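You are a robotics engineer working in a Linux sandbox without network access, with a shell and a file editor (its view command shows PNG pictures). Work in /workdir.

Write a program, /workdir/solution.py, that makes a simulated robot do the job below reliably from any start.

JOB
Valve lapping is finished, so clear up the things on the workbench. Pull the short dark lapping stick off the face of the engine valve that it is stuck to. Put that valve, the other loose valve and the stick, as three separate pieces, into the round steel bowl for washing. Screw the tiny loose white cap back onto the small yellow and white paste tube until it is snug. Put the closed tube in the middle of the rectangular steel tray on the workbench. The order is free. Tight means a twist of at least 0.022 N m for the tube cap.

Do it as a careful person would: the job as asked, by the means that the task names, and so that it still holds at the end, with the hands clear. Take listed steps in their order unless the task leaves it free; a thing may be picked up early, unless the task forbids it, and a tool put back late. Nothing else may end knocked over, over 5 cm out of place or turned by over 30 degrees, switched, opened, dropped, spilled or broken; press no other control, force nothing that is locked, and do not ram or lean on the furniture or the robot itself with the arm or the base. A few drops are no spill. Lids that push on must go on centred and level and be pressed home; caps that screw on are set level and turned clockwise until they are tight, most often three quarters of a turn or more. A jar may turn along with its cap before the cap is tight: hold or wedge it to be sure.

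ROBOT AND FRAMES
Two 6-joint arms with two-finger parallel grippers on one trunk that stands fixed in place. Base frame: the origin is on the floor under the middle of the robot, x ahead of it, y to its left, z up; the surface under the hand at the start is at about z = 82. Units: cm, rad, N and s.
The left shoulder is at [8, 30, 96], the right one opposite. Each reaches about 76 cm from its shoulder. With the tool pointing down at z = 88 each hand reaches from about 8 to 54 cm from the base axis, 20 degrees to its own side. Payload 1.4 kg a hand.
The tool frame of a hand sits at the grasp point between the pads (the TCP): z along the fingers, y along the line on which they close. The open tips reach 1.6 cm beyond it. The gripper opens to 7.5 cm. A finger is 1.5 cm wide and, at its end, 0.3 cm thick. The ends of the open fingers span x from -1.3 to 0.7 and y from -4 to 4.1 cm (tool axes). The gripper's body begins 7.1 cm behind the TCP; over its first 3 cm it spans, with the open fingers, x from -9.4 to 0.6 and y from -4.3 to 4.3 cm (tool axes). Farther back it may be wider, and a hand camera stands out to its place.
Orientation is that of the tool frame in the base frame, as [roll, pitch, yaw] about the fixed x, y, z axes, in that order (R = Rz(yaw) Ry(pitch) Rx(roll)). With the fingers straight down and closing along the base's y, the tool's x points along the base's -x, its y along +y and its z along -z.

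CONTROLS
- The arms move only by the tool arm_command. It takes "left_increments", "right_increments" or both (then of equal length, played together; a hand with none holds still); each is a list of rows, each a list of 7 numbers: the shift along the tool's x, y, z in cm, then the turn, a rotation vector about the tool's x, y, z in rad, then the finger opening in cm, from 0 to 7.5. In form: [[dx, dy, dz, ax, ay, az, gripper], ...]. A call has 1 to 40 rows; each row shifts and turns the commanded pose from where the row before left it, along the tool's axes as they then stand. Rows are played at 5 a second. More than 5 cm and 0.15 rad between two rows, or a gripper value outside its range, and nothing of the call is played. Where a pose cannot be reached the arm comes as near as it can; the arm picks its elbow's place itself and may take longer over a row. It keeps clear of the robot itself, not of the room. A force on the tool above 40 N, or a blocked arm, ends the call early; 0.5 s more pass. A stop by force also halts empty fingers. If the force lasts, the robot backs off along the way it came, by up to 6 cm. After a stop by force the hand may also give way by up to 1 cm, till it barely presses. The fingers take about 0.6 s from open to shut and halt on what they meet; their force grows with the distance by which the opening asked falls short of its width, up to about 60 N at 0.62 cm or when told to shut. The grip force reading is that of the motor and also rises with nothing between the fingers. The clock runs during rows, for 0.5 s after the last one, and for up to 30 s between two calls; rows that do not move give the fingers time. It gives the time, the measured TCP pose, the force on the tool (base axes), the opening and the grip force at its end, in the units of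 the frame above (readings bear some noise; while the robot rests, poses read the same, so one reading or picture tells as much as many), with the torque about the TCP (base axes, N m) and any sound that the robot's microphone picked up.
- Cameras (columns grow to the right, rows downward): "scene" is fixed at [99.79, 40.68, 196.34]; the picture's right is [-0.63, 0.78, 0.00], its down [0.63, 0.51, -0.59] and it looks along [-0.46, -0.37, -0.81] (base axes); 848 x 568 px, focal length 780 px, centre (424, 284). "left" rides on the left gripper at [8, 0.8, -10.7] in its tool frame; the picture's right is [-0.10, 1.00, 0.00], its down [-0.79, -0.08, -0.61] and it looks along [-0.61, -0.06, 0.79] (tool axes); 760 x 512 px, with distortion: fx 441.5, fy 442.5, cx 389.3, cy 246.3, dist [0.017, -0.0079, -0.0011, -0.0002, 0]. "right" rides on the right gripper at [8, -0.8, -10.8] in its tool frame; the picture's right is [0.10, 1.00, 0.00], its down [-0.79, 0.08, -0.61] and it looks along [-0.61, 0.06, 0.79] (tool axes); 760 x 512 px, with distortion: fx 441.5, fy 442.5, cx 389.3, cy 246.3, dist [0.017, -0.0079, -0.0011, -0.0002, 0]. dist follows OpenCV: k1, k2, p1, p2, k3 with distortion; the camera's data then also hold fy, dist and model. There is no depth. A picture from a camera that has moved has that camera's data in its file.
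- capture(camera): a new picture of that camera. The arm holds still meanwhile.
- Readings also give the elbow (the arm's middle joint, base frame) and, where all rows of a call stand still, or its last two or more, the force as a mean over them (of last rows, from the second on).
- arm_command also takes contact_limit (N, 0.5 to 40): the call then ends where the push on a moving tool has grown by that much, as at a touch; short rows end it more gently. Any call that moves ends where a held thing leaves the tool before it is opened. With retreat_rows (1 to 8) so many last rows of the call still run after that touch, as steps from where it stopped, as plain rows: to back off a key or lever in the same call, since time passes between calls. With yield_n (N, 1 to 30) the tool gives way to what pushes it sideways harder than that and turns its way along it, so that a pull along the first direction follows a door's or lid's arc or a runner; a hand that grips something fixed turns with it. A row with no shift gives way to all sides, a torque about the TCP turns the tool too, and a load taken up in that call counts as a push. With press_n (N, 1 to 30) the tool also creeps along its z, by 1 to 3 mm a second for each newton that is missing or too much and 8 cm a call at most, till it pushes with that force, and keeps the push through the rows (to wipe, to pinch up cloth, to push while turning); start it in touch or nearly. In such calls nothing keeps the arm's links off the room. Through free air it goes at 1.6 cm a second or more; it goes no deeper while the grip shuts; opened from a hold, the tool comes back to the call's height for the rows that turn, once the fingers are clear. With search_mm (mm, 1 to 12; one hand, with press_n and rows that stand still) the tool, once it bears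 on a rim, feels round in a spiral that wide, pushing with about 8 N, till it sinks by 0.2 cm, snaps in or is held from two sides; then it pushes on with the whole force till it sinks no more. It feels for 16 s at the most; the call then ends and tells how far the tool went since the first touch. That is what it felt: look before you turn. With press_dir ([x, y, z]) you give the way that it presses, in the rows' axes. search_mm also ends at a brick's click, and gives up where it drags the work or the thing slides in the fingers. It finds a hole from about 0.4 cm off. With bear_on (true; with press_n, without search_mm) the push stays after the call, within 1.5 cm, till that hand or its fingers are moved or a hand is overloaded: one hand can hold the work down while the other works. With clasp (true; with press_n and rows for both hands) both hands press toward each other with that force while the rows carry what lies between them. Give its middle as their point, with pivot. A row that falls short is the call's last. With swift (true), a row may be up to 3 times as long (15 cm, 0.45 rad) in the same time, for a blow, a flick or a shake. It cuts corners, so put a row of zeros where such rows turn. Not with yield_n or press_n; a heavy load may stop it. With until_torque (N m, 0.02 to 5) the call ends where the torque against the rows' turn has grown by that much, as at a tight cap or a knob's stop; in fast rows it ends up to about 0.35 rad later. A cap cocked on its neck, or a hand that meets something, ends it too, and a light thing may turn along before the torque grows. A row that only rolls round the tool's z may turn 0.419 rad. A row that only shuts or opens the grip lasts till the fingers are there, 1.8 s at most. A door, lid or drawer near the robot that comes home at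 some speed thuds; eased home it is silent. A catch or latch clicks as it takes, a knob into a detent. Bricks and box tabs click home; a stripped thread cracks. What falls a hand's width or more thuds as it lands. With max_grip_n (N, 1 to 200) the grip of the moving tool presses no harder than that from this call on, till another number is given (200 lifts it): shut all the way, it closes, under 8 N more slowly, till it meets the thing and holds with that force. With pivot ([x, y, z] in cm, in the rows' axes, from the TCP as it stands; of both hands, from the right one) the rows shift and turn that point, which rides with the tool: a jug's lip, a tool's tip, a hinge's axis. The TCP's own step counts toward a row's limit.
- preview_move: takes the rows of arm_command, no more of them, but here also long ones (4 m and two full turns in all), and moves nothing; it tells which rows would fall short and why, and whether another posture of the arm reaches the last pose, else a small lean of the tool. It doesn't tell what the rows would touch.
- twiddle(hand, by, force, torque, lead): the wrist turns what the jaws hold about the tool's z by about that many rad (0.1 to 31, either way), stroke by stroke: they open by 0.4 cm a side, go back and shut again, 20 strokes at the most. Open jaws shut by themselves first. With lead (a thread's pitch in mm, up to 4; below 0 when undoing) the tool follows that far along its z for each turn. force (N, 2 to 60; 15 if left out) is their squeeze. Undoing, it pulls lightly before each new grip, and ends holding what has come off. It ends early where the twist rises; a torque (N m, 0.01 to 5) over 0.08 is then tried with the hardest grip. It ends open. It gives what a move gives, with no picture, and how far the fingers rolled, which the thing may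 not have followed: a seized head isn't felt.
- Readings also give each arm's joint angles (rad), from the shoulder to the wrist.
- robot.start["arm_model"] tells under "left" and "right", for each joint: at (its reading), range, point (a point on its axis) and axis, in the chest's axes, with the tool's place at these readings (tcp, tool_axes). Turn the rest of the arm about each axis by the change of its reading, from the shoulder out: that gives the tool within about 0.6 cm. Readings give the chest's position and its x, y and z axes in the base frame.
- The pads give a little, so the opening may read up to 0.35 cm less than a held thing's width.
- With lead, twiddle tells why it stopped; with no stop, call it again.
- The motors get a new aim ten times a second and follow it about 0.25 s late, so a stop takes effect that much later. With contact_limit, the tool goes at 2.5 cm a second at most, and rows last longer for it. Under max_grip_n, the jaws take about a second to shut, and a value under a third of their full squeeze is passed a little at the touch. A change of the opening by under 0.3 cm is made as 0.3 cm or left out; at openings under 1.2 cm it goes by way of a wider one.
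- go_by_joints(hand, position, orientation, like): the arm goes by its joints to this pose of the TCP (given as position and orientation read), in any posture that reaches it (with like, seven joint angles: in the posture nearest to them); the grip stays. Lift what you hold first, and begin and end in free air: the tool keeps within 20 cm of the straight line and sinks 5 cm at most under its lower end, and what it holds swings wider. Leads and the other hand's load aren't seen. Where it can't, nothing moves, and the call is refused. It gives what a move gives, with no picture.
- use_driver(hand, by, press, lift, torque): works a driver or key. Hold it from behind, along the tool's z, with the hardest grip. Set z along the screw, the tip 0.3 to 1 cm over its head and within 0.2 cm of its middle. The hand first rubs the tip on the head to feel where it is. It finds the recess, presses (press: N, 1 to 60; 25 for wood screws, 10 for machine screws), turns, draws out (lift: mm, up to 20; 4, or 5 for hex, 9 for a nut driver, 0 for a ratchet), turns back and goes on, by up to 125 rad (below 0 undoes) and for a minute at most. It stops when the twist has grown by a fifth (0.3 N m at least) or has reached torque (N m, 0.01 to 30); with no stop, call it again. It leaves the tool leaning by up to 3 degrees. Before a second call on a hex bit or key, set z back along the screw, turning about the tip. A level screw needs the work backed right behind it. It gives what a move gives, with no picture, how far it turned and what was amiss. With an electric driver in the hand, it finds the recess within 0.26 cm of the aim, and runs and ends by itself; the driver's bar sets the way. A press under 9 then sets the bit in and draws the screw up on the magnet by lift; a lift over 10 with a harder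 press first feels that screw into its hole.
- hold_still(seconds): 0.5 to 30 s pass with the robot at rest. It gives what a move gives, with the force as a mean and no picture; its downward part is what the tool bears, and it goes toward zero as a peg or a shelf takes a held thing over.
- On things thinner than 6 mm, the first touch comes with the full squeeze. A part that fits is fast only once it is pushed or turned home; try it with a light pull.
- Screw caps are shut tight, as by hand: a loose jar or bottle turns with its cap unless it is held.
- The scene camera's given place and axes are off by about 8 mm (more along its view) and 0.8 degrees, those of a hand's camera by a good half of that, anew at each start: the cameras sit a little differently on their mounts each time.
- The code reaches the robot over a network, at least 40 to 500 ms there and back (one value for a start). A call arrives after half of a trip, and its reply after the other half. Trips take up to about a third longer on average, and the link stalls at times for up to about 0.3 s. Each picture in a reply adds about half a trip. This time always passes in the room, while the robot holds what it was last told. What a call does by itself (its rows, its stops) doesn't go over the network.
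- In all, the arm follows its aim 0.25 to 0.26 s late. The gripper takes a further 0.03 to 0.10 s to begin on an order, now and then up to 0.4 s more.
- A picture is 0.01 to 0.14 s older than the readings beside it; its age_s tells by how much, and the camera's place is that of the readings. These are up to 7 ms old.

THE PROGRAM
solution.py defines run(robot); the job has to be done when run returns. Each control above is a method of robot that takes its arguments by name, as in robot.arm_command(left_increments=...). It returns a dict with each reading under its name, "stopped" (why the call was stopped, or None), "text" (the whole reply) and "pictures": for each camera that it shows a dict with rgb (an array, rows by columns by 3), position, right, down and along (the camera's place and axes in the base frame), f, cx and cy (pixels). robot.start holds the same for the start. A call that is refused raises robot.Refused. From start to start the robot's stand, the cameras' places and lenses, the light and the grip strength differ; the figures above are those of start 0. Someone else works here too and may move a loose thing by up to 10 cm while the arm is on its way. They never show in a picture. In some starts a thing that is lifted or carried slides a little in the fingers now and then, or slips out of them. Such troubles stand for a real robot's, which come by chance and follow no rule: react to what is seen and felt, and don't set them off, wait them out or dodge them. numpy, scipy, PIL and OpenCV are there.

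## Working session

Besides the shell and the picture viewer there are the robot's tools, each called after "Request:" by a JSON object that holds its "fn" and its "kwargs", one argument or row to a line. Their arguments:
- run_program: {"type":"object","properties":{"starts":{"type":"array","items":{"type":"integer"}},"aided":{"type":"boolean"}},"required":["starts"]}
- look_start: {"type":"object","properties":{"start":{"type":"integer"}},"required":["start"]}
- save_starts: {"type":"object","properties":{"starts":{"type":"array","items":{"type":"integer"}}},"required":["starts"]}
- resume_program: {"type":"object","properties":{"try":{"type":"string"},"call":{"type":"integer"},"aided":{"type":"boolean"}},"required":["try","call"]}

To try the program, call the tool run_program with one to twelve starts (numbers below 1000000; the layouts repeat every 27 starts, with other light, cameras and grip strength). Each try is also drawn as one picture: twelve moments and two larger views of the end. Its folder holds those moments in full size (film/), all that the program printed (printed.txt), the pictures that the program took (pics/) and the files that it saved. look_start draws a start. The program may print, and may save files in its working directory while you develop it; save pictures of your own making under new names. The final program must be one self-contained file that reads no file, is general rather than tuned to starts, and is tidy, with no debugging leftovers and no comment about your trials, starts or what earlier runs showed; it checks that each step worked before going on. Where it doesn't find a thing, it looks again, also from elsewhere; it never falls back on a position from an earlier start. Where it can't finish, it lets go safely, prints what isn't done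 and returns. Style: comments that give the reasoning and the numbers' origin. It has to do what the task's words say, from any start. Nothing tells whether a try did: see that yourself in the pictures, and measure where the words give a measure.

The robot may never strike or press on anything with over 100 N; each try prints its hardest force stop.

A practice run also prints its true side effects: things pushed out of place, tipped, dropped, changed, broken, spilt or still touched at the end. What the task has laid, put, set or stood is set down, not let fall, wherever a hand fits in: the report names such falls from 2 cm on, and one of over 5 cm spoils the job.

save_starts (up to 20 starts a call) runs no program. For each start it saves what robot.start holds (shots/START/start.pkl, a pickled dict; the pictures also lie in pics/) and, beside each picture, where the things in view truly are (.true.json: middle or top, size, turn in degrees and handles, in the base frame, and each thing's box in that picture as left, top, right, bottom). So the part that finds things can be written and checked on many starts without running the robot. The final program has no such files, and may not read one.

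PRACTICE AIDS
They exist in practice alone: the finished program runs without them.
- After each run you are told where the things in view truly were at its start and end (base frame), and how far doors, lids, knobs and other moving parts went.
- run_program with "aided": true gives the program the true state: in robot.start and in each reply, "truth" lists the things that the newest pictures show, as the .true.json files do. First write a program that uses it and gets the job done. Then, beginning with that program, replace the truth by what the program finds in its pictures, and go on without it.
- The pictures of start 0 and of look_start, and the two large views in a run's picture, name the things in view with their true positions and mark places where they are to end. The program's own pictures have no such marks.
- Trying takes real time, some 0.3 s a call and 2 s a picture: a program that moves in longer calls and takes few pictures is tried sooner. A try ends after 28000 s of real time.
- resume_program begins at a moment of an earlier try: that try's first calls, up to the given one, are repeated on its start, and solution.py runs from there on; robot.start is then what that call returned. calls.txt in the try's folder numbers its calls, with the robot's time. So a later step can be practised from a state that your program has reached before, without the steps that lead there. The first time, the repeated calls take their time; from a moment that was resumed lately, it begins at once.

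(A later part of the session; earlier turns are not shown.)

```bash
cd /workdir; cat dev/build.py; cat dev/t49.py; free -m; ls runs | tail -20; du -sh runs; df -h /workdir | tail -1; python3 dev/build.py; cat solution.py
```

```text
"python3 dev/build.py [final]  -> solution.py (dev wrapper or the self-contained file)"
import sys,glob,os,time,shutil
os.chdir('/workdir')
text=''.join(''.join(l for l in open(f) if 'BUILD: drop' not in l) for f in sorted(glob.glob('src/[a-z]_*.py')))
if 'final' in sys.argv: open('solution.py','w').write(text)
else:
    open('solution.py','w').write(text+"\n\nimport sys; sys.path.insert(0,'/workdir/dev'); import trace_run\nrun=trace_run.wrap(globals(),%s)\n"%(sys.argv[1] if len(sys.argv)>1 else 'None'))
open('dev/prog.py','w').write(text)
"memory along an offline replay"
import sys,pickle,resource,os,tracemalloc,io; sys.path.insert(0,'/workdir/dev')
import trace_run,prog
rec=trace_run.Rec(None,sys.argv[1],int(sys.argv[2]) if len(sys.argv)>2 else 10**6); rec.n=10**6
if len(sys.argv)>2: rec.old=rec.old[:int(sys.argv[2])]
tracemalloc.start()
class Out:
    def write(s,t):
        if t=='\n': print('   now %.0f peak %.0f rss %.0f'%(*[x/1e6 for x in tracemalloc.get_traced_memory()],resource.getrusage(0).ru_maxrss/1e3)); tracemalloc.reset_peak()
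        else: print(t[:40],end='')
    def flush(s): pass
trace_run.instrument(vars(prog),rec,Out()); print('rss',resource.getrusage(0).ru_maxrss/1e3)
prog.run(rec)
               total        used        free      shared  buff/cache   available
Mem:            3984         350        3075          13         783        3634
Swap:              0           0           0
024_start16
025_start40
025_start41
025_start42
025_start43
025_start44
026_start15
027_start15
028_start17
028_start18
028_start19
028_start20
028_start21
028_start22
028_start23
028_start24
028_start25
028_start26
028_start27
028_start28
4.1G	runs
/dev/vda        252G  5.9G   76G   8% /
import itertools

import cv2
import numpy as np
from scipy.optimize import least_squares
from scipy.spatial.transform import Rotation

BENCH = 82.0  # given height of the bench top; the calibration makes it exact by definition
UP = np.array([0.0, 0.0, 1.0])


# ---------------------------------------------------------------- geometry (cm, rad)

def rot(vector):
    return cv2.Rodrigues(np.asarray(vector, float))[0]


def turn_of(R):
    return Rotation.from_matrix(R[:3, :3]).as_rotvec()


def pose(place=(0, 0, 0), R=np.eye(3)):
    T = np.eye(4)
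    T[:3, :3], T[:3, 3] = R, place
    return T


def step(x):
    """The pose reached by the shift x[:3] and the turn x[3:]."""
    return pose(x[:3], rot(x[3:6]))


def inv(T):
    return pose(-T[:3, :3].T @ T[:3, 3], T[:3, :3].T)


def apply(T, points):
    return np.asarray(points, float) @ T[:3, :3].T + T[:3, 3]


def unit(v):
    return v / np.linalg.norm(v, axis=-1, keepdims=True)


def axes(*columns):
    """The rotation nearest to three rounded axes."""
    return Rotation.from_matrix(np.array(columns).T).as_matrix()


def read_tool(reply, side):
    return pose(reply[side + "_position"],
                Rotation.from_euler("xyz", reply[side + "_orientation"]).as_matrix())


def read_camera(picture):
    return pose(picture["position"], axes(picture["right"], picture["down"], picture["along"]))


# ---------------------------------------------------------------- the arms' kinematics

JOINTS = [0, 1, 3, 4, 5, 6]  # the third of the seven listed joints has no range


class Kinematics:
    """One arm's model, and what has to be added to its readings to get the true poses."""

    # Spread expected of: joint zeros, shift and tilt of the arm's foot, shift and turn of
    # the camera against where the fingers' outline puts it.
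    SPREAD = np.repeat([0.04, 0.04, 0.5, 0.015, 0.25, 0.01], 3)

    def __init__(self, start, side):
        model = start["arm_model"][side]
        chest = pose(start["chest position"], axes(*start["chest axes"]))
        self.side = side
        self.mirror = 1 if side == "left" else -1
        self.at = np.array(model["at"])[JOINTS]
        self.low, self.high = np.array(model["range"])[JOINTS].T
        self.points = apply(chest, np.array(model["point"])[JOINTS])
        self.axes = unit(np.array(model["axis"])[JOINTS]) @ chest[:3, :3].T
        self.tool_at = chest @ pose(model["tcp"], axes(*model["tool_axes"]))
        self.given_mount = inv(read_tool(start, side)) @ read_camera(start["pictures"][side])
        self.mount = self.given_mount  # the camera as seen from the fingers
        self.errors = np.zeros(18)

    def forward(self, q, with_jacobian=False):
        T, points, directions = np.eye(4), [], []
        for point, axis, angle in zip(self.points, self.axes, q - self.at):
            points.append(apply(T, point))
            directions.append(T[:3, :3] @ axis)
            R = rot(axis * angle)
            T = T @ pose(point - R @ point, R)
        T = T @ self.tool_at
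        if not with_jacobian:
            return T
        return T, np.c_[np.cross(directions, T[:3, 3] - np.array(points)), directions].T

    def inverse(self, goal, q, margin=0.0):
        """Joint angles near q at which the tool reads `goal`, or None."""
        weight = np.repeat([1.0, 15.0], 3)  # a radian counts as the hand's length
        for _ in range(30):
            T, jacobian = self.forward(q, True)
            miss = np.r_[goal[:3, 3] - T[:3, 3], turn_of(goal @ inv(T))] * weight
            if np.linalg.norm(miss) < 0.005:
                return q
            jacobian = jacobian * weight[:, None]
            change = np.linalg.solve(jacobian.T @ jacobian + 0.3 * np.eye(6), jacobian.T @ miss)
            change *= min(1.0, 0.5 / np.abs(change).max())
            q = np.clip(q + change, self.low + margin, self.high - margin)
        return None

    def correction(self, q, errors):
        """(before, after) such that the true camera is before @ read tool @ after."""
        foot = pose(self.points[0])
        before = (foot @ step(errors[6:12]) @ inv(foot)
                  @ self.forward(q + errors[:6]) @ inv(self.forward(q)))
        return before, self.mount @ step(errors[12:])

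    def true_tool(self, q, read=None):
        before, after = self.correction(q, self.errors)
        return before @ (self.forward(q) if read is None else read) @ after @ inv(self.mount)

    def true_inverse(self, goal, q, margin=0.0):
        """Joint readings at which the fingers truly are at `goal`, or None."""
        foot = pose(self.points[0])
        aim = (foot @ inv(step(self.errors[6:12])) @ inv(foot) @ goal
               @ self.mount @ inv(step(self.errors[12:])) @ inv(self.mount))
        q = self.inverse(aim, q + self.errors[:6], margin)
        return None if q is None else q - self.errors[:6]


# ---------------------------------------------------------------- pictures

# Corners of a finger, measured in hand pictures: (x, y beyond its pad, z) in the tool frame.
FINGER_FRONT = np.array([[0.587, -0.039, 1.552], [0.613, 0.213, 1.656], [0.594, 0.321, 1.359],
                         [0.587, 0.695, -0.757], [0.597, 0.827, -1.272], [0.602, 2.168, -4.533]])
FINGER_BACK = np.array([[-0.673, -0.025, 1.516], [-3.629, 0.073, -2.087]])
FINGER_PLATE = np.array([[0.606, -3.1, -6.243], [0.588, -1.137, -6.23]])  # on one finger only


def on_finger(corners, opening, sign):
    return (np.asarray(corners) + [0, opening / 2, 0]) * [1, sign, 1]


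def sample(image, uv):
    """The image's values at the pixels uv (any shape; remap wants rows under 32768 long)."""
    count = uv[..., 0].size
    rows = np.zeros((count // 1024 + 1, 1024, 2), np.float32)
    rows.reshape(-1, 2)[:count] = uv.reshape(-1, 2)
    values = cv2.remap(image, rows, None, cv2.INTER_LINEAR, borderMode=cv2.BORDER_REPLICATE)
    return values.reshape(-1, *image.shape[2:])[:count].reshape(uv.shape[:-1] + image.shape[2:])


def in_parts(function, rows, count):
    """function(rows), worked out a few rows at a time to spare memory."""
    return np.concatenate([function(rows[start:start + count]) for start in range(0, len(rows), count)])


def blur(image, sigma):
    return cv2.GaussianBlur(image, (0, 0), sigma)


class View:
    """A hand picture with the pose that it was taken from."""

    def __init__(self, picture, arm, q, opening):
        self.arm, self.opening = arm, opening
        self.read = read_camera(picture) @ inv(arm.given_mount)
        exact = arm.inverse(self.read, q)  # the picture's pose is newer than the last readings
        self.q = q if exact is None else exact
        self.focal = np.array([picture["f"], picture.get("fy", picture["f"])])
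        self.centre = np.array([picture["cx"], picture["cy"]])
        self.dist = np.array(picture.get("dist", np.zeros(5)), float)
        self.size = np.array(picture["rgb"].shape[1::-1])
        # Logarithms turn exposure, colour cast and shade into offsets. Red over blue tells
        # wood from all that is grey; green over blue tells the tube's yellow.
        log = np.log(blur(picture["rgb"].astype(np.float32), 0.8) + 10)
        warmth, green = (blur(log[..., k] - log[..., 2], 0.8) for k in (0, 1))
        self.layers = np.dstack([warmth, log.mean(axis=2), green, np.zeros_like(green)])
        self.edges = edge_map(self.layers[..., :2] * np.float32([2, 1]))
        self.locate()

    def locate(self):
        """Take over the arm's present calibration. The last layer marks what the hand leaves free."""
        self.tool = self.arm.true_tool(self.q, self.read)
        self.camera = self.tool @ self.arm.mount
        self.layers[2:-2, 2:-2, 3] = self.unblocked()[2:-2, 2:-2]

    def project(self, points, camera=None):
        X = apply(inv(self.camera if camera is None else camera), points)
        x, y = np.moveaxis(X[..., :2] / np.maximum(X[..., 2:], 0.1), -1, 0)
        k1, k2, p1, p2, _ = self.dist
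        r2 = np.minimum(x * x + y * y, 3.0)
        radial = 1 + k1 * r2 + k2 * r2 * r2
        return np.stack([x * radial + 2 * p1 * x * y + p2 * (r2 + 2 * x * x),
                         y * radial + 2 * p2 * x * y + p1 * (r2 + 2 * y * y)],
                        axis=-1) * self.focal + self.centre

    def within(self, uv, border=2):
        return ((uv > border) & (uv < self.size - 1 - border)).all(axis=-1)

    def sharpness(self, points):
        """How much this view's word on the points is worth: more from near and from above."""
        way = self.camera[:3, 3] - points
        return np.maximum(way[..., 2], 0) ** 2 / (way ** 2).sum(axis=-1) ** 2 * 400

    def unblocked(self):
        """1 where the picture shows something other than its own hand."""
        free = np.ones(self.size[::-1], np.uint8)
        root = [[0.6, 2.3, -6.3], [0.6, 0, -6.3]]
        faces = [np.r_[FINGER_FRONT, root], np.r_[FINGER_FRONT[:1], FINGER_BACK, root[1:]],
                 [root[1], FINGER_BACK[1], [-8, 0, -6.3]]]
        shapes = [on_finger(face, self.opening, sign) for face in faces for sign in (1, -1)]
        shapes.append([[0.7, -5, -6.1], [0.7, 5, -6.1], [0.7, 5, -11], [0.7, -5, -11]])
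        for shape in shapes:
            cv2.fillPoly(free, [self.project(shape, self.arm.mount).round().astype(np.int32)], 0)
        return cv2.erode(free, np.ones((5, 5), np.uint8))


def edge_map(layers):
    """Each pixel's gradient as a tensor (xx, xy, yy), with strong edges toned down."""
    gx, gy = (cv2.Sobel(layers, -1, *order) / 8 for order in ((1, 0), (0, 1)))
    products = np.dstack([(gx * gx).sum(2), (gx * gy).sum(2), (gy * gy).sum(2)])
    return products / (np.sqrt(products[..., :1] + products[..., 2:]) + 0.01)


def edge_strength(edges, uv, n):
    """How strong an edge runs through the pixels uv, across the normals n."""
    t = sample(edges, uv)
    return np.maximum(t[..., 0] * n[..., 0] ** 2 + 2 * t[..., 1] * n[..., 0] * n[..., 1]
                      + t[..., 2] * n[..., 1] ** 2, 0)


def segment(a, b, count):
    """Outline points along a line, each paired with a point a little further on."""
    t = (np.arange(count)[:, None, None] + np.array([[0.5], [0.6]])) / count
    return np.asarray(a) + np.subtract(b, a) * t


def with_normals(uv):
    """Pixels of an outline's points and the normals there, from its projected point pairs."""
    along = unit(uv[..., 1, :] - uv[..., 0, :] + 1e-9)
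    return uv[..., 0, :], along[..., ::-1] * [-1, 1]


def snap_outline(outline, edge_maps, x, spread, reaches):
    """Move the unknowns x until an outline lies on the pictures' edges.

    outline(x) gives the projected point pairs for each edge map; x is expected within
    `spread` of zero. Returns x and, for each map, which points found their edge."""
    for reach in reaches:
        offsets, marks = np.arange(-reach, reach + 0.1, 0.5), []
        for edges, pairs in zip(edge_maps, outline(x)):
            uv, n = with_normals(pairs)
            profile = edge_strength(edges, uv[:, None] + n[:, None] * offsets[:, None], n[:, None])
            k = np.clip((profile * np.exp(-0.3 * (offsets / reach) ** 2)).argmax(axis=1), 1, len(offsets) - 2)
            a, b, c = (profile[np.arange(len(k)), k + i] for i in (-1, 0, 1))
            shift = offsets[k] + 0.5 * np.clip((a - c) / (2 * np.minimum(a - 2 * b + c, -1e-9)), -1, 1)
            marks.append((uv + n * shift[:, None], n, np.clip(b / 0.04, 0, 1)))

        def misses(x):
            return [((pairs[:, 0] - uv) * n).sum(axis=1) for pairs, (uv, n, _) in zip(outline(x), marks)]

        def cost(x):  # a point that is far off is on some other edge, and counts little
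            soft = [np.arctan(m * 3 / reach) * reach / 3 * mark[2] for m, mark in zip(misses(x), marks)]
            return np.concatenate(soft + [0.7 * x / spread])

        x = least_squares(cost, x, x_scale=spread, max_nfev=12).x
    return x, [(np.abs(m) < 1) & (mark[2] > 0.3) for m, mark in zip(misses(x), marks)]


# ---------------------------------------------------------------- calibration

def calibrate_mount(arm, views):
    """Find the camera's true place on the hand from the outline of the open fingers.

    The fingers stand still in the views while the room behind them changes, so their
    edges are the ones that survive averaging. Returns the share of the outline that fits."""
    edges, view = sum(view.edges for view in views) / len(views), views[0]
    front, back = FINGER_FRONT, FINGER_BACK
    lines = [(front[0], front[1], 4), (front[2], front[3], 12), (front[4], front[5], 12),
             (back[0], back[1], 14), (front[0], back[0], 5)]
    points = np.vstack([on_finger(segment(*line), view.opening, sign) for sign in (1, -1) for line in lines]
                       + [on_finger(segment(*FINGER_PLATE, 10), view.opening, arm.mirror)])
    # The camera may sit a centimetre off: try all shifts first, then fit shift and turn.
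    lateral, axial = np.arange(-1.4, 1.41, 0.08), np.arange(-1.8, 1.81, 0.2)
    shifts = np.array(list(itertools.product(lateral, lateral, axial)))
    soft, normals = blur(edges, 2), with_normals(view.project(points, arm.given_mount))[1]

    def strength(shifts):
        uv = view.project(points[:, 0] - (shifts @ arm.given_mount[:3, :3].T)[:, None], arm.given_mount)
        return np.sqrt(edge_strength(soft, uv, normals)).mean(axis=1)
< truncated lines 338-1340 >
...ote_release(arm)
        arm.follow([raised(tool, 0.7), raised(tool, 1.5)])
        arm.line(raised(tool, height))

    def note_release(self, arm):
        """Note where the load will have come to lie, now that it has left the fingers."""
        shape, T = arm.load, arm.tool @ arm.grip
        vessel = TRAY if shape is TUBE else BOWL
        if vessel in self.known and vessel.beyond_rim(apply(inv(self.known[vessel]), middle_of(shape, T))) < 1:
            self.unchecked.add(shape)
        else:
            self.known[shape] = at_rest(shape, T)
        arm.load = None

    def lay_on_bench(self, arm, y, also=lambda T: True):
        shape = arm.load
        yaws = [(0.05 * abs(yaw), yaw) for yaw in np.arange(-3, 3.1, 0.3)]
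        tool = self.put_for(arm, self.free_spots(39, y, 6.5), BENCH, yaws, lambda T: also(at_rest(shape, T)))
        if tool is None:
            raise Setback(f"there is no place for the {shape.name} on the bench")
        self.go(arm, raised(tool, 3))
        self.set_down(arm, tool, 4.5)

    def free_hand(self, arm):
        if arm.load is not None:
            self.lay_on_bench(arm, 10 * arm.mirror)

    def lay_ready(self, carrier, taker):
        """Lay the carrier's load where the taker gets the hold on it that it needs."""
        shape = carrier.load
        self.lay_on_bench(carrier, 3 * taker.mirror, lambda T: self.grasp_for(taker, shape, T) is not None)

    def bring_within_reach(self, taker, shape):
        for carrier in (taker, self.other(taker)):
            if self.grasp_for(carrier, shape, self.known[shape], True) is not None:
                self.take(carrier, shape, True)
                self.lay_ready(carrier, taker)
                return
        self.find(shape)

    def put_into(self, arm, vessel, aside):
        """Set the load down in a vessel, after a look from above at where that now is."""
        height, sure = vessel.height + 2.5, vessel in self.known
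        for _ in range(4):
            if not sure:
                self.find(vessel)
            was, tool = self.known[vessel], self.vessel_pose(arm, vessel, aside)
            self.go(arm, raised(tool, height))
            arm.check_hold()
            sure = self.notice(vessel, [arm.view()])
            shift = (self.known[vessel] - was)[:3, 3]
            if sure and np.linalg.norm(shift) < 1.2:
                self.set_down(arm, pose(shift) @ tool, height)
                return
        raise Setback(f"the {vessel.name} is not where it was seen")

    def stow(self, arm, shape, vessel, aside=0.0):
        """Put a thing into a vessel and see that it lies there."""
        if shape not in self.unchecked:
            self.take(arm, shape, any_way=shape is TUBE)
            self.put_into(arm, vessel, aside)
        T = self.seen_in(vessel, shape)
        self.unchecked.discard(shape)
        if T is None:
            raise Setback(f"the {shape.name} is not seen in the {vessel.name}")
        off = np.linalg.norm((middle_of(shape, T) - self.known[vessel][:3, 3])[:2])
        if vessel is TRAY and off > 1.5:
            self.known[shape] = at_rest(shape, T)
            raise Setback(f"the {shape.name} lies {off:.1f} cm from the middle of the {vessel.name}")
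        self.stowed[vessel].append(shape)

    # ------------------------------------------------------------ the stick and its valve

    # The hands lean 50 degrees each to its own side, so that their bodies pass each other.
    # The right one takes the stem deep between its pads: the cup may let go at its first touch.
    LEAN = np.radians(50)
    STEM_GRIP = about_x(2 * LEAN) @ pose([2.4, 0, 0.2], downward(0))

    def separate(self):
        """Pull the stick off its valve, unless a fall has parted them."""
        if not self.apart:
            try:
                self.take(self.left, PAIR)
            except Missing:
                self.find(STICK)
                self.find(FREED_VALVE)
            else:
                self.present_valve()
                self.pull_off()
            self.apart = True
        if self.right.load is FREED_VALVE:  # only the left hand reaches the bowl
            self.lay_ready(self.right, self.left)

    def stem_grip(self, back=0.0):
        return self.left.tool @ self.left.grip @ self.STEM_GRIP @ pose([0, 0, -back])

    def present_valve(self):
        """Hold the stick level, low over the bench, and bring the right hand up to the valve."""
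        left, right = self.left, self.right
        options = []
        for x, y, z, yaw in itertools.product((36, 39, 42), (-8, -4, 0, 4, 8), (4.5, 6, 8), (-0.25, 0, 0.25)):
            T = pose([x, y, BENCH + z], rot(yaw * UP))
            options.append((0.03 * np.hypot(x - 39, y) + 0.15 * z + abs(yaw), T @ about_x(-self.LEAN) @ inv(left.grip)))

        def right_fits(tool):
            second = tool @ left.grip @ self.STEM_GRIP
            return right.reach(second) is not None and room(apply(second, hand_hull(3.0)), self.known) > 1.2

        tool = self.choose(left, options, left.hull(), self.known, 2, 1.2, right_fits)
        if tool is None:
            raise Setback("there is no room for both hands")
        self.go(left, tool)
        left.settle(tool, 0.3)
        left.check_hold()
        right.opening = 3.0
        right.travel(self.stem_grip(6), self.known)

    def pull_off(self):
        """Take the stem with the right hand and draw it straight away from the stick."""
        left, right = self.left, self.right
        try:
            for back in (2.5, 0):
                right.settle(self.stem_grip(back), 0.25)
                self.measure_loads()
            right.settle(self.stem_grip(), (0.3, 0.05, 0.3))
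            self.shut_on(right, FREED_VALVE, left.tool @ left.grip)
            self.draw_apart()
            left.load = STICK
            self.measure_loads()  # had either only slid in the fingers, it would not be seen where it was taken
        except Setback:
            if "pop" not in self.link.sounds:  # then they are still one thing, for one hand to keep
                keeper = left if left.holds() else right
                self.other(keeper).let_go(3.0)
                keeper.load = PAIR if keeper.holds() else None
            raise
        finally:
            right.back_off(4)

    def draw_apart(self):
        left, right = self.left, self.right
        along, first = (left.tool @ left.grip)[:3, 0], right.tool
        start = (right.tool - left.tool)[:3, 3] @ along
        for reach in (3.5, 6.5, 9.5):  # the two arms in series pull with about 2.5 N for each cm
            right.follow([pose(way * along) @ first for way in np.arange(reach - 3, reach + 0.1, 0.5)])
            if (right.tool - left.tool)[:3, 3] @ along - start > 2.5:
                return
        right.line(first)
        raise Setback("the stick does not come off")

    # ------------------------------------------------------------ the tube and its cap

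    # The tube is held nozzle up, leaning 20 degrees toward the left arm.
    TUBE_HOLD = pose([34, 3, 95.5], rot([0, 0, np.radians(30)]) @ rot([np.radians(-20), 0, 0])
                     @ np.array([[0, -1, 0], [0, 0, -1], [1, 0, 0.0]]))
    # Turns of the left hand about the nozzle: a stroke's start and end, which keep it clear
    # of the right hand, and where both cameras see cap and nozzle.
    FIRST, LOOK, LAST = np.radians([-125, -175, -260])
    CAP_GRIP = pose([0, 0, 1.78], np.array([[0, 0, 1], [0, 1, 0], [-1, 0, 0.0]]))

    def over_nozzle(self, turn, height):
        """The left tool's pose with the cap's mouth at a height over the nozzle's tip."""
        grip = self.left.grip if self.left.load is CAP else self.CAP_GRIP
        return self.right.tool @ self.right.grip @ about_x(turn, height) @ inv(grip)

    def move_cap(self, start, end):
        """Move the left hand along and about the nozzle, between two (turn, height)."""
        count = int(max(abs(end[0] - start[0]) / 0.12, abs(end[1] - start[1]) / 0.4)) + 2
        self.left.follow([self.over_nozzle(*way) for way in np.linspace(start, end, count)])

    def close_tube(self):
        left, right = self.left, self.right
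        if not self.capped:
            try:
                self.take(left, CAP)
            except Missing:
                self.capped = True  # it may have been left on the nozzle, which is looked at next
        self.take(right, TUBE)
        self.go(right, self.TUBE_HOLD @ inv(right.grip))
        right.settle(self.TUBE_HOLD @ inv(right.grip), 0.4)
        right.check_hold()
        if self.capped:
            left.opening = 2.8
        left.travel(self.over_nozzle(self.LOOK, 4), self.known)
        try:
            if not self.capped:
                self.start_cap()
            self.tighten_cap()
        finally:
            if self.capped:
                left.let_go(2.8)
            left.back_off(4)

    def start_cap(self):
        """Set the cap level on the nozzle and turn it until the thread holds it."""
        left, right = self.left, self.right
        for height in (1.3, 0.6):
            left.settle(self.over_nozzle(self.LOOK, height), 0.2)
            self.measure_loads()
        self.move_cap((self.LOOK, 0.6), (self.FIRST, 0.6))
        left.settle(self.over_nozzle(self.FIRST, 0.3), (0.1, 0.1, 0.25))
        # The cap seats 0.2 cm down; a command 0.9 cm past that presses it with about 3 N.
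        self.move_cap((self.FIRST, 0.3), (self.FIRST, -1.1))
        self.move_cap((self.FIRST, -0.9), (self.LAST, -0.9))
        self.move_cap((self.LAST, -0.9), (self.LAST, 0.9))
        left.check_hold()
        if (inv(right.tool @ right.grip) @ left.tool @ left.grip)[0, 3] > 0.3:
            raise Setback("the cap has not caught the thread")
        self.capped = True
        left.line(self.over_nozzle(self.LAST, -0.27))
        left.let_go(2.8)
        self.move_cap((self.LAST, -0.27), (self.LAST, 1.2))
        self.move_cap((self.LAST, 1.2), (self.LOOK, 1.2))

    def cap_depth(self):
        """How far the cap's mouth is below the nozzle's tip."""
        right = self.right
        right.check_hold()
        tube = right.tool @ right.grip
        on_nozzle = tube, np.array([0.2, 0.15, 0.15, 0.001, 0.03, 0.03])
        (tube, cap), fits = self.measure([(TUBE, tube, in_hand(right.tool), right),
                                          (CAP, tube @ about_x(0, -0.38), on_nozzle, right)])
        if min(fits) <= 0.45:
            self.capped = False
            raise Setback("the cap is not seen clearly on the tube")
        right.grip = inv(right.tool) @ tube
        return -(inv(tube) @ cap)[0, 3]

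    def turn_cap(self, depth):
        """Give the cap one clockwise stroke. Returns how far the fingers turned on it."""
        left, right = self.left, self.right
        self.move_cap((self.LOOK, 1.2), (self.FIRST, 1.2))
        left.settle(self.over_nozzle(self.FIRST, -depth), (0.15, 0.12, 0.2))
        self.shut_on(left, CAP, right.tool @ right.grip @ about_x(self.FIRST, -depth))
        left.grip, first = self.CAP_GRIP, left.tool
        try:
            self.move_cap((self.FIRST, -depth - 0.1), (self.LAST, -depth - 0.3))
        except Setback:
            if left.holds():  # otherwise the pads have just slid off the cap, which its thread holds
                raise
        turned = np.linalg.norm(turn_of(left.tool @ inv(first)))
        left.let_go(2.8)
        self.move_cap((self.FIRST - turned, -depth), (self.LAST, 1.2))
        self.move_cap((self.LAST, 1.2), (self.LOOK, 1.2))
        return turned

    def tighten_cap(self):
        """Turn the cap in strokes until it is down and the pads slip on it.

        Squeezing with 10 N they slip at about 0.1 N m: well over the 0.022 N m asked for,
        and too little to strip the thread. A free cap sinks 0.13 cm in 3.8 rad and seats
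        about 0.55 cm deep; the depth is measured to some 0.02 cm."""
        self.left.settle(self.over_nozzle(self.LOOK, 1.2), 0.3)
        turned, depth, earlier = 0.0, self.cap_depth(), []
        for _ in range(10):
            earlier.append((turned, depth))
            turned += self.turn_cap(depth)
            depth = self.cap_depth()
            if depth > 0.42 and any(turned - then > 3.8 and depth - was < 0.05 for then, was in earlier):
                return
        raise Setback("the cap does not get tight")

    # ------------------------------------------------------------ setbacks

    def recover(self, afresh):
        """Note what has left the fingers and lift the hands clear; `afresh` also empties them."""
        if "pop" in self.link.sounds:  # the suction cup has let go
            self.apart = True
            self.known.pop(PAIR, None)
        for arm in self.arms:
            if arm.load is PAIR and self.apart:
                arm.load = STICK
            if arm.load is not None and not arm.holds():
                self.note_release(arm)
        for arm in self.arms:
            points = apply(arm.tool, arm.hull())
            in_vessel = any(vessel.beyond_rim(apply(inv(T), arm.tool[:3, 3])) < 0
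                            for vessel, T in self.known.items() if vessel in self.stowed)
            lift = BENCH + (7.5 if in_vessel else 2.5) - points[:, 2].min()
            if lift > 0.5:
                arm.line(raised(arm.tool, lift))
        if afresh:
            for arm in self.arms:
                self.free_hand(arm)

    def attempt(self, step, *arguments):
        """Try a step until it works. Every other new try starts from the things on the bench."""
        for count in range(5):
            try:
                if count:
                    self.recover(afresh=count % 2 == 0)
                step(*arguments)
                return True
            except Setback as setback:
                print(f"Setback: {setback}.")
        return False

    def finish(self):
        self.recover(afresh=True)
        for arm in self.arms:
            self.park(arm)


def run(robot):
    job = Job(robot)
    left, right = job.arms
    if not job.attempt(job.survey):
        print("Not done: anything; the cameras could not be calibrated.")
        return
    done = {"the loose valve into the bowl": job.attempt(job.stow, left, LOOSE_VALVE, BOWL, 2.2)}
    apart = done["the stick off its valve"] = job.attempt(job.separate)
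    done["the stick into the bowl"] = apart and job.attempt(job.stow, left, STICK, BOWL, 0.0)
    done["the freed valve into the bowl"] = apart and job.attempt(job.stow, left, FREED_VALVE, BOWL, -2.2)
    closed = done["the cap tight on the tube"] = job.attempt(job.close_tube)
    done["the closed tube into the tray"] = closed and job.attempt(job.stow, right, TUBE, TRAY)
    done["the hands clear"] = job.attempt(job.finish)
    left_over = [step for step, worked in done.items() if not worked]
    print("Not done: " + "; ".join(left_over) + "." if left_over else "The job is done.")


import sys; sys.path.insert(0,'/workdir/dev'); import trace_run
run=trace_run.wrap(globals(),None)
```

Request:
{"fn": "run_program", "kwargs": {
  "starts": [18,22,23,27,29,30,31,32],
  "aided": true
}}

```text
start 18: the program ran to its end; ended at 787 s after 334 calls; force stops 0; side effects: none; picture: runs/029_start18/film.png
truly, at the start (base frame, cm): intake valve middle [46.9, 10.4, 83.5], turned -90.0 degrees; steel wash bowl middle [58.0, 23.0, 85.0], turned -90.0 degrees; exhaust valve middle [42.9, 20.2, 82.6], turned 148.0 degrees; lapping stick middle [40.9, 13.2, 82.9], turned -90.0 degrees; valve paste tube middle [40.0, -11.1, 82.9], turned 90.0 degrees; small steel tray middle [56.0, -17.0, 84.0], turned -90.0 degrees; wire brush middle [37.4, -43.6, 82.8], turned -90.0 degrees; left workbench drawer middle [44.7, 31.7, 67.0], slid to 0.0 (shut 0.0, open 32.0); right workbench drawer middle [44.7, -26.8, 67.0], slid to 0.0 (shut 0.0, open 32.0); paint brush middle [60.0, -43.0, 82.7], turned -70.0 degrees; tube cap middle [40.0, 5.0, 82.4], turned -90.0 degrees; cotton rag middle [62.8, 62.6, 82.1], its own corners [[52.0, 73.3, 82.2], [52.1, 51.7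, 82.2], [73.9, 51.8, 82.1], [73.5, 73.8, 82.2]], 98% lying open
truly, at the end (base frame, cm): intake valve middle [58.1, 20.9, 83.1], turned -100.0 degrees; steel wash bowl middle [58.0, 23.0, 85.0], turned -90.0 degrees; exhaust valve middle [58.9, 25.0, 83.1], turned 45.0 degrees; lapping stick middle [58.0, 22.8, 83.1], turned -88.0 degrees; valve paste tube middle [56.5, -16.6, 83.1], turned 97.0 degrees; small steel tray middle [56.0, -17.0, 84.0], turned -90.0 degrees; wire brush middle [37.4, -43.6, 82.8], turned -90.0 degrees; tube cap middle [56.3, -19.6, 83.2], turned -16.0 degrees; left workbench drawer middle [44.7, 31.7, 67.0], slid to 0.0 (shut 0.0, open 32.0); right workbench drawer middle [44.7, -26.8, 67.0], slid to 0.0 (shut 0.0, open 32.0); paint brush middle [60.0, -43.0, 82.7], turned -70.0 degrees
truly, parts that move: left workbench drawer slides from 0 (shut) to 320 (open) mm: 0 at the start, 0 to 0 on the way, 0 at the end; right workbench drawer slides from 0 (shut) to 320 (open) mm: 0 at the start, 0 to 0 on the way, 0 at the end
Setback: the left arm stopped (stopped in row 4 (left hand): the held thing left the tool; the commanded pose is now the measured one).
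Setback: the right hand gets no hold of the cap.
The job is done.

start 22: the program ran to its end; ended at 484 s after 212 calls; force stops 0; side effects: none; picture: runs/029_start22/film.png
truly, at the start (base frame, cm): intake valve middle [51.9, 15.4, 83.5], turned -90.0 degrees; steel wash bowl middle [63.0, 28.0, 85.0], turned -90.0 degrees; exhaust valve middle [47.9, 25.2, 82.6], turned 148.0 degrees; lapping stick middle [45.9, 18.2, 82.9], turned -90.0 degrees; valve paste tube middle [45.0, -6.1, 82.9], turned 90.0 degrees; small steel tray middle [61.0, -12.0, 84.0], turned -90.0 degrees; wire brush middle [42.4, -38.6, 82.8], turned -90.0 degrees; tube cap middle [45.0, 10.0, 82.4], turned -90.0 degrees; paint brush middle [65.0, -38.0, 82.7], turned -70.0 degrees
truly, at the end (base frame, cm): intake valve middle [63.0, 25.7, 83.1], turned -90.0 degrees; steel wash bowl middle [63.0, 28.0, 85.0], turned -90.0 degrees; exhaust valve middle [63.4, 30.2, 83.1], turned 36.0 degrees; lapping stick middle [62.5, 28.3, 83.2], turned -87.0 degrees; valve paste tube middle [62.1, -11.7, 83.1], turned 27.0 degrees; small steel tray middle [61.0, -12.0, 84.0], turned -90.0 degrees; wire brush middle [42.4, -38.6, 82.8], turned -90.0 degrees; tube cap middle [59.2, -12.6, 83.2], turned 126.0 degrees; right workbench drawer middle [49.7, -21.8, 67.0], slid to 0.0 (shut 0.0, open 32.0); left workbench drawer middle [49.7, 36.7, 67.0], slid to 0.0 (shut 0.0, open 32.0); paint brush middle [65.0, -38.0, 82.7], turned -70.0 degrees
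truly, parts that move: left workbench drawer slides from 0 (shut) to 320 (open) mm: 0 at the start, 0 to 0 on the way, 0 at the end; right workbench drawer slides from 0 (shut) to 320 (open) mm: 0 at the start, 0 to 0 on the way, 0 at the end
The job is done.

start 23: the program ran to its end; ended at 510 s after 211 calls; force stops 0; side effects: none; picture: runs/029_start23/film.png
truly, at the start (base frame, cm): intake valve middle [46.9, 10.4, 83.5], turned -90.0 degrees; steel wash bowl middle [58.0, 23.0, 85.0], turned -90.0 degrees; exhaust valve middle [42.9, 20.2, 82.6], turned 148.0 degrees; lapping stick middle [40.9, 13.2, 82.9], turned -90.0 degrees; valve paste tube middle [40.0, -11.1, 82.9], turned 90.0 degrees; small steel tray middle [56.0, -17.0, 84.0], turned -90.0 degrees; wire brush middle [37.4, -43.6, 82.8], turned -90.0 degrees; paint brush middle [60.0, -43.0, 82.7], turned -70.0 degrees; tube cap middle [40.0, 5.0, 82.4], turned -90.0 degrees; cotton rag middle [62.8, 62.6, 82.1], its own corners [[52.0, 73.3, 82.2], [52.1, 51.7, 82.2], [73.9, 51.8, 82.1], [73.5, 73.8, 82.2]], 98% lying open
truly, at the end (base frame, cm): intake valve middle [58.2, 20.8, 83.2], turned -93.0 degrees; steel wash bowl middle [58.0, 23.0, 85.0], turned -90.0 degrees; exhaust valve middle [58.8, 25.1, 83.1], turned 46.0 degrees; lapping stick middle [58.5, 22.8, 83.2], turned -89.0 degrees; valve paste tube middle [56.2, -17.5, 83.1], turned -80.0 degrees; small steel tray middle [56.0, -17.0, 84.0], turned -90.0 degrees; wire brush middle [37.4, -43.6, 82.8], turned -90.0 degrees; tube cap middle [56.2, -14.6, 83.2], turned 138.0 degrees; paint brush middle [60.0, -43.0, 82.7], turned -70.0 degrees
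truly, parts that move: left workbench drawer slides from 0 (shut) to 320 (open) mm: 0 at the start, 0 to 0 on the way, 0 at the end; right workbench drawer slides from 0 (shut) to 320 (open) mm: 0 at the start, 0 to 0 on the way, 0 at the end
The job is done.

start 27: the program ran to its end; ended at 484 s after 201 calls; force stops 0; side effects: none; picture: runs/029_start27/film.png
truly, at the start (base frame, cm): intake valve middle [46.9, 5.4, 83.5], turned -90.0 degrees; steel wash bowl middle [58.0, 18.0, 85.0], turned -90.0 degrees; exhaust valve middle [42.9, 15.2, 82.6], turned 148.0 degrees; lapping stick middle [40.9, 8.2, 82.9], turned -90.0 degrees; valve paste tube middle [40.0, -16.1, 82.9], turned 90.0 degrees; small steel tray middle [56.0, -22.0, 84.0], turned -90.0 degrees; wire brush middle [37.4, -48.6, 82.8], turned -90.0 degrees; paint brush middle [60.0, -48.0, 82.7], turned -70.0 degrees; tube cap middle [40.0, 0.0, 82.4], turned -90.0 degrees; cotton rag middle [62.8, 57.6, 82.1], its own corners [[52.0, 68.3, 82.2], [52.1, 46.7, 82.2], [73.9, 46.8, 82.1], [73.5, 68.8, 82.2]], 98% lying open
truly, at the end (base frame, cm): intake valve middle [57.6, 15.9, 83.1], turned -98.0 degrees; steel wash bowl middle [58.0, 18.0, 85.0], turned -90.0 degrees; exhaust valve middle [58.4, 20.4, 83.1], turned 98.0 degrees; lapping stick middle [58.0, 18.3, 83.1], turned -100.0 degrees; valve paste tube middle [56.2, -22.5, 83.1], turned -87.0 degrees; small steel tray middle [56.0, -22.0, 84.0], turned -90.0 degrees; wire brush middle [37.4, -48.6, 82.8], turned -90.0 degrees; tube cap middle [56.5, -19.5, 83.2], turned 67.0 degrees; right workbench drawer middle [44.7, -31.8, 67.0], slid to 0.0 (shut 0.0, open 32.0); paint brush middle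 [60.0, -48.0, 82.7], turned -70.0 degrees
truly, parts that move: right workbench drawer slides from 0 (shut) to 320 (open) mm: 0 at the start, 0 to 0 on the way, 0 at the end; left workbench drawer slides from 0 (shut) to 320 (open) mm: 0 at the start, 0 to 0 on the way, 0 at the end
The job is done.

start 29: the program ran to its end; ended at 537 s after 217 calls; force stops 0; side effects: none; picture: runs/029_start29/film.png
truly, at the start (base frame, cm): intake valve middle [51.9, 15.4, 83.5], turned -90.0 degrees; steel wash bowl middle [63.0, 28.0, 85.0], turned -90.0 degrees; exhaust valve middle [47.9, 25.2, 82.6], turned 148.0 degrees; lapping stick middle [45.9, 18.2, 82.9], turned -90.0 degrees; valve paste tube middle [45.0, -6.1, 82.9], turned 90.0 degrees; small steel tray middle [61.0, -12.0, 84.0], turned -90.0 degrees; wire brush middle [42.4, -38.6, 82.8], turned -90.0 degrees; tube cap middle [45.0, 10.0, 82.4], turned -90.0 degrees; paint brush middle [65.0, -38.0, 82.7], turned -70.0 degrees
truly, at the end (base frame, cm): intake valve middle [63.3, 25.7, 83.1], turned -96.0 degrees; steel wash bowl middle [63.0, 28.1, 85.0], turned -90.0 degrees; exhaust valve middle [63.3, 30.6, 83.0], turned 79.0 degrees; lapping stick middle [63.0, 28.1, 83.2], turned -89.0 degrees; valve paste tube middle [61.7, -12.5, 83.1], turned -57.0 degrees; small steel tray middle [61.0, -12.0, 84.0], turned -90.0 degrees; wire brush middle [42.4, -38.6, 82.8], turned -90.0 degrees; left workbench drawer middle [49.7, 36.7, 67.0], slid to 0.0 (shut 0.0, open 32.0); right workbench drawer middle [49.7, -21.8, 67.0], slid to 0.0 (shut 0.0, open 32.0); paint brush middle [65.0, -38.0, 82.7], turned -70.0 degrees; tube cap middle [60.6, -9.7, 83.2], turned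 40.0 degrees
truly, parts that move: left workbench drawer slides from 0 (shut) to 320 (open) mm: 0 at the start, 0 to 0 on the way, 0 at the end; right workbench drawer slides from 0 (shut) to 320 (open) mm: 0 at the start, 0 to 0 on the way, 0 at the end
The job is done.

start 30: the program ran to its end; ended at 540 s after 204 calls; force stops 0; side effects: none; picture: runs/029_start30/film.png
truly, at the start (base frame, cm): intake valve middle [46.9, 10.4, 83.5], turned -90.0 degrees; steel wash bowl middle [58.0, 23.0, 85.0], turned -90.0 degrees; exhaust valve middle [42.9, 20.2, 82.6], turned 148.0 degrees; lapping stick middle [40.9, 13.2, 82.9], turned -90.0 degrees; valve paste tube middle [40.0, -11.1, 82.9], turned 90.0 degrees; small steel tray middle [56.0, -17.0, 84.0], turned -90.0 degrees; wire brush middle [37.4, -43.6, 82.8], turned -90.0 degrees; paint brush middle [60.0, -43.0, 82.7], turned -70.0 degrees; tube cap middle [40.0, 5.0, 82.4], turned -90.0 degrees; cotton rag middle [62.8, 62.6, 82.1], its own corners [[52.0, 73.3, 82.2], [52.1, 51.7, 82.2], [73.9, 51.8, 82.1], [73.5, 73.8, 82.2]], 98% lying open
truly, at the end (base frame, cm): intake valve middle [58.0, 20.9, 83.1], turned -96.0 degrees; steel wash bowl middle [58.0, 23.0, 85.0], turned -90.0 degrees; exhaust valve middle [58.8, 25.0, 83.1], turned 39.0 degrees; lapping stick middle [58.0, 22.8, 83.2], turned -76.0 degrees; valve paste tube middle [56.7, -16.8, 83.1], turned -30.0 degrees; small steel tray middle [56.0, -17.0, 84.0], turned -90.0 degrees; wire brush middle [37.4, -43.6, 82.8], turned -90.0 degrees; tube cap middle [54.4, -14.9, 83.2], turned 160.0 degrees; right workbench drawer middle [44.7, -26.8, 67.0], slid to 0.0 (shut 0.0, open 32.0); paint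 brush middle [60.0, -43.0, 82.7], turned -70.0 degrees
truly, parts that move: left workbench drawer slides from 0 (shut) to 320 (open) mm: 0 at the start, 0 to 0 on the way, 0 at the end; right workbench drawer slides from 0 (shut) to 320 (open) mm: 0 at the start, 0 to 0 on the way, 0 at the end
The job is done.

start 31: the program ran to its end; ended at 589 s after 245 calls; force stops 0; side effects: none; picture: runs/029_start31/film.png
truly, at the start (base frame, cm): intake valve middle [51.9, 10.4, 83.5], turned -90.0 degrees; steel wash bowl middle [63.0, 23.0, 85.0], turned -90.0 degrees; exhaust valve middle [47.9, 20.2, 82.6], turned 148.0 degrees; lapping stick middle [45.9, 13.2, 82.9], turned -90.0 degrees; valve paste tube middle [45.0, -11.1, 82.9], turned 90.0 degrees; small steel tray middle [61.0, -17.0, 84.0], turned -90.0 degrees; wire brush middle [42.4, -43.6, 82.8], turned -90.0 degrees; tube cap middle [45.0, 5.0, 82.4], turned -90.0 degrees; paint brush middle [65.0, -43.0, 82.7], turned -70.0 degrees; cotton rag middle [67.8, 62.6, 82.1], its own corners [[57.0, 73.3, 82.2], [57.1, 51.7, 82.2], [78.9, 51.8, 82.1], [78.5, 73.8, 82.2]], 98% lying open
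truly, at the end (base frame, cm): intake valve middle [63.5, 21.3, 83.2], turned -27.0 degrees; steel wash bowl middle [63.0, 23.0, 85.0], turned -90.0 degrees; exhaust valve middle [63.4, 25.3, 83.1], turned 7.0 degrees; lapping stick middle [63.6, 23.4, 83.2], turned -104.0 degrees; valve paste tube middle [61.0, -16.2, 83.1], turned 109.0 degrees; small steel tray middle [61.0, -17.0, 84.0], turned -90.0 degrees; wire brush middle [42.4, -43.6, 82.8], turned -90.0 degrees; tube cap middle [61.4, -19.2, 83.2], turned 7.0 degrees; left workbench drawer middle [49.7, 31.7, 67.0], slid to 0.0 (shut 0.0, open 32.0); right workbench drawer middle [49.7, -26.8, 67.0], slid to 0.0 (shut 0.0, open 32.0); paint brush middle [65.0, -43.0, 82.7], turned -70.0 degrees
truly, parts that move: left workbench drawer slides from 0 (shut) to 320 (open) mm: 0 at the start, 0 to 0 on the way, 0 at the end; right workbench drawer slides from 0 (shut) to 320 (open) mm: 0 at the start, 0 to 0 on the way, 0 at the end
Setback: the left arm stopped (stopped in row 6 (left hand): the held thing left the tool; the commanded pose is now the measured one).
Setback: the right arm stopped (stopped in row 10 (right hand): the held thing left the tool; the commanded pose is now the measured one).
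The job is done.

start 32: the program ran to its end; ended at 502 s after 204 calls; force stops 0; side effects: none; picture: runs/029_start32/film.png
truly, at the start (base frame, cm): intake valve middle [46.9, 5.4, 83.5], turned -90.0 degrees; steel wash bowl middle [58.0, 18.0, 85.0], turned -90.0 degrees; exhaust valve middle [42.9, 15.2, 82.6], turned 148.0 degrees; lapping stick middle [40.9, 8.2, 82.9], turned -90.0 degrees; valve paste tube middle [40.0, -16.1, 82.9], turned 90.0 degrees; small steel tray middle [56.0, -22.0, 84.0], turned -90.0 degrees; wire brush middle [37.4, -48.6, 82.8], turned -90.0 degrees; paint brush middle [60.0, -48.0, 82.7], turned -70.0 degrees; tube cap middle [40.0, 0.0, 82.4], turned -90.0 degrees; cotton rag middle [62.8, 57.6, 82.1], its own corners [[52.0, 68.3, 82.2], [52.1, 46.7, 82.2], [73.9, 46.8, 82.1], [73.5, 68.8, 82.2]], 98% lying open
truly, at the end (base frame, cm): intake valve middle [57.7, 15.8, 83.1], turned -105.0 degrees; steel wash bowl middle [58.0, 18.0, 85.0], turned -90.0 degrees; exhaust valve middle [58.3, 20.5, 83.0], turned 111.0 degrees; lapping stick middle [58.6, 18.3, 83.1], turned -99.0 degrees; valve paste tube middle [56.3, -22.3, 83.1], turned -86.0 degrees; small steel tray middle [56.0, -22.0, 84.0], turned -90.0 degrees; wire brush middle [37.4, -48.6, 82.8], turned -90.0 degrees; tube cap middle [56.7, -19.4, 83.2], turned 152.0 degrees; right workbench drawer middle [44.7, -31.8, 67.0], slid to 0.0 (shut 0.0, open 32.0); paint brush middle [60.0, -48.0, 82.7], turned -70.0 degrees
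truly, parts that move: left workbench drawer slides from 0 (shut) to 320 (open) mm: 0 at the start, 0 to 0 on the way, 0 at the end; right workbench drawer slides from 0 (shut) to 320 (open) mm: 0 at the start, 0 to 0 on the way, 0 at the end
The job is done.
```

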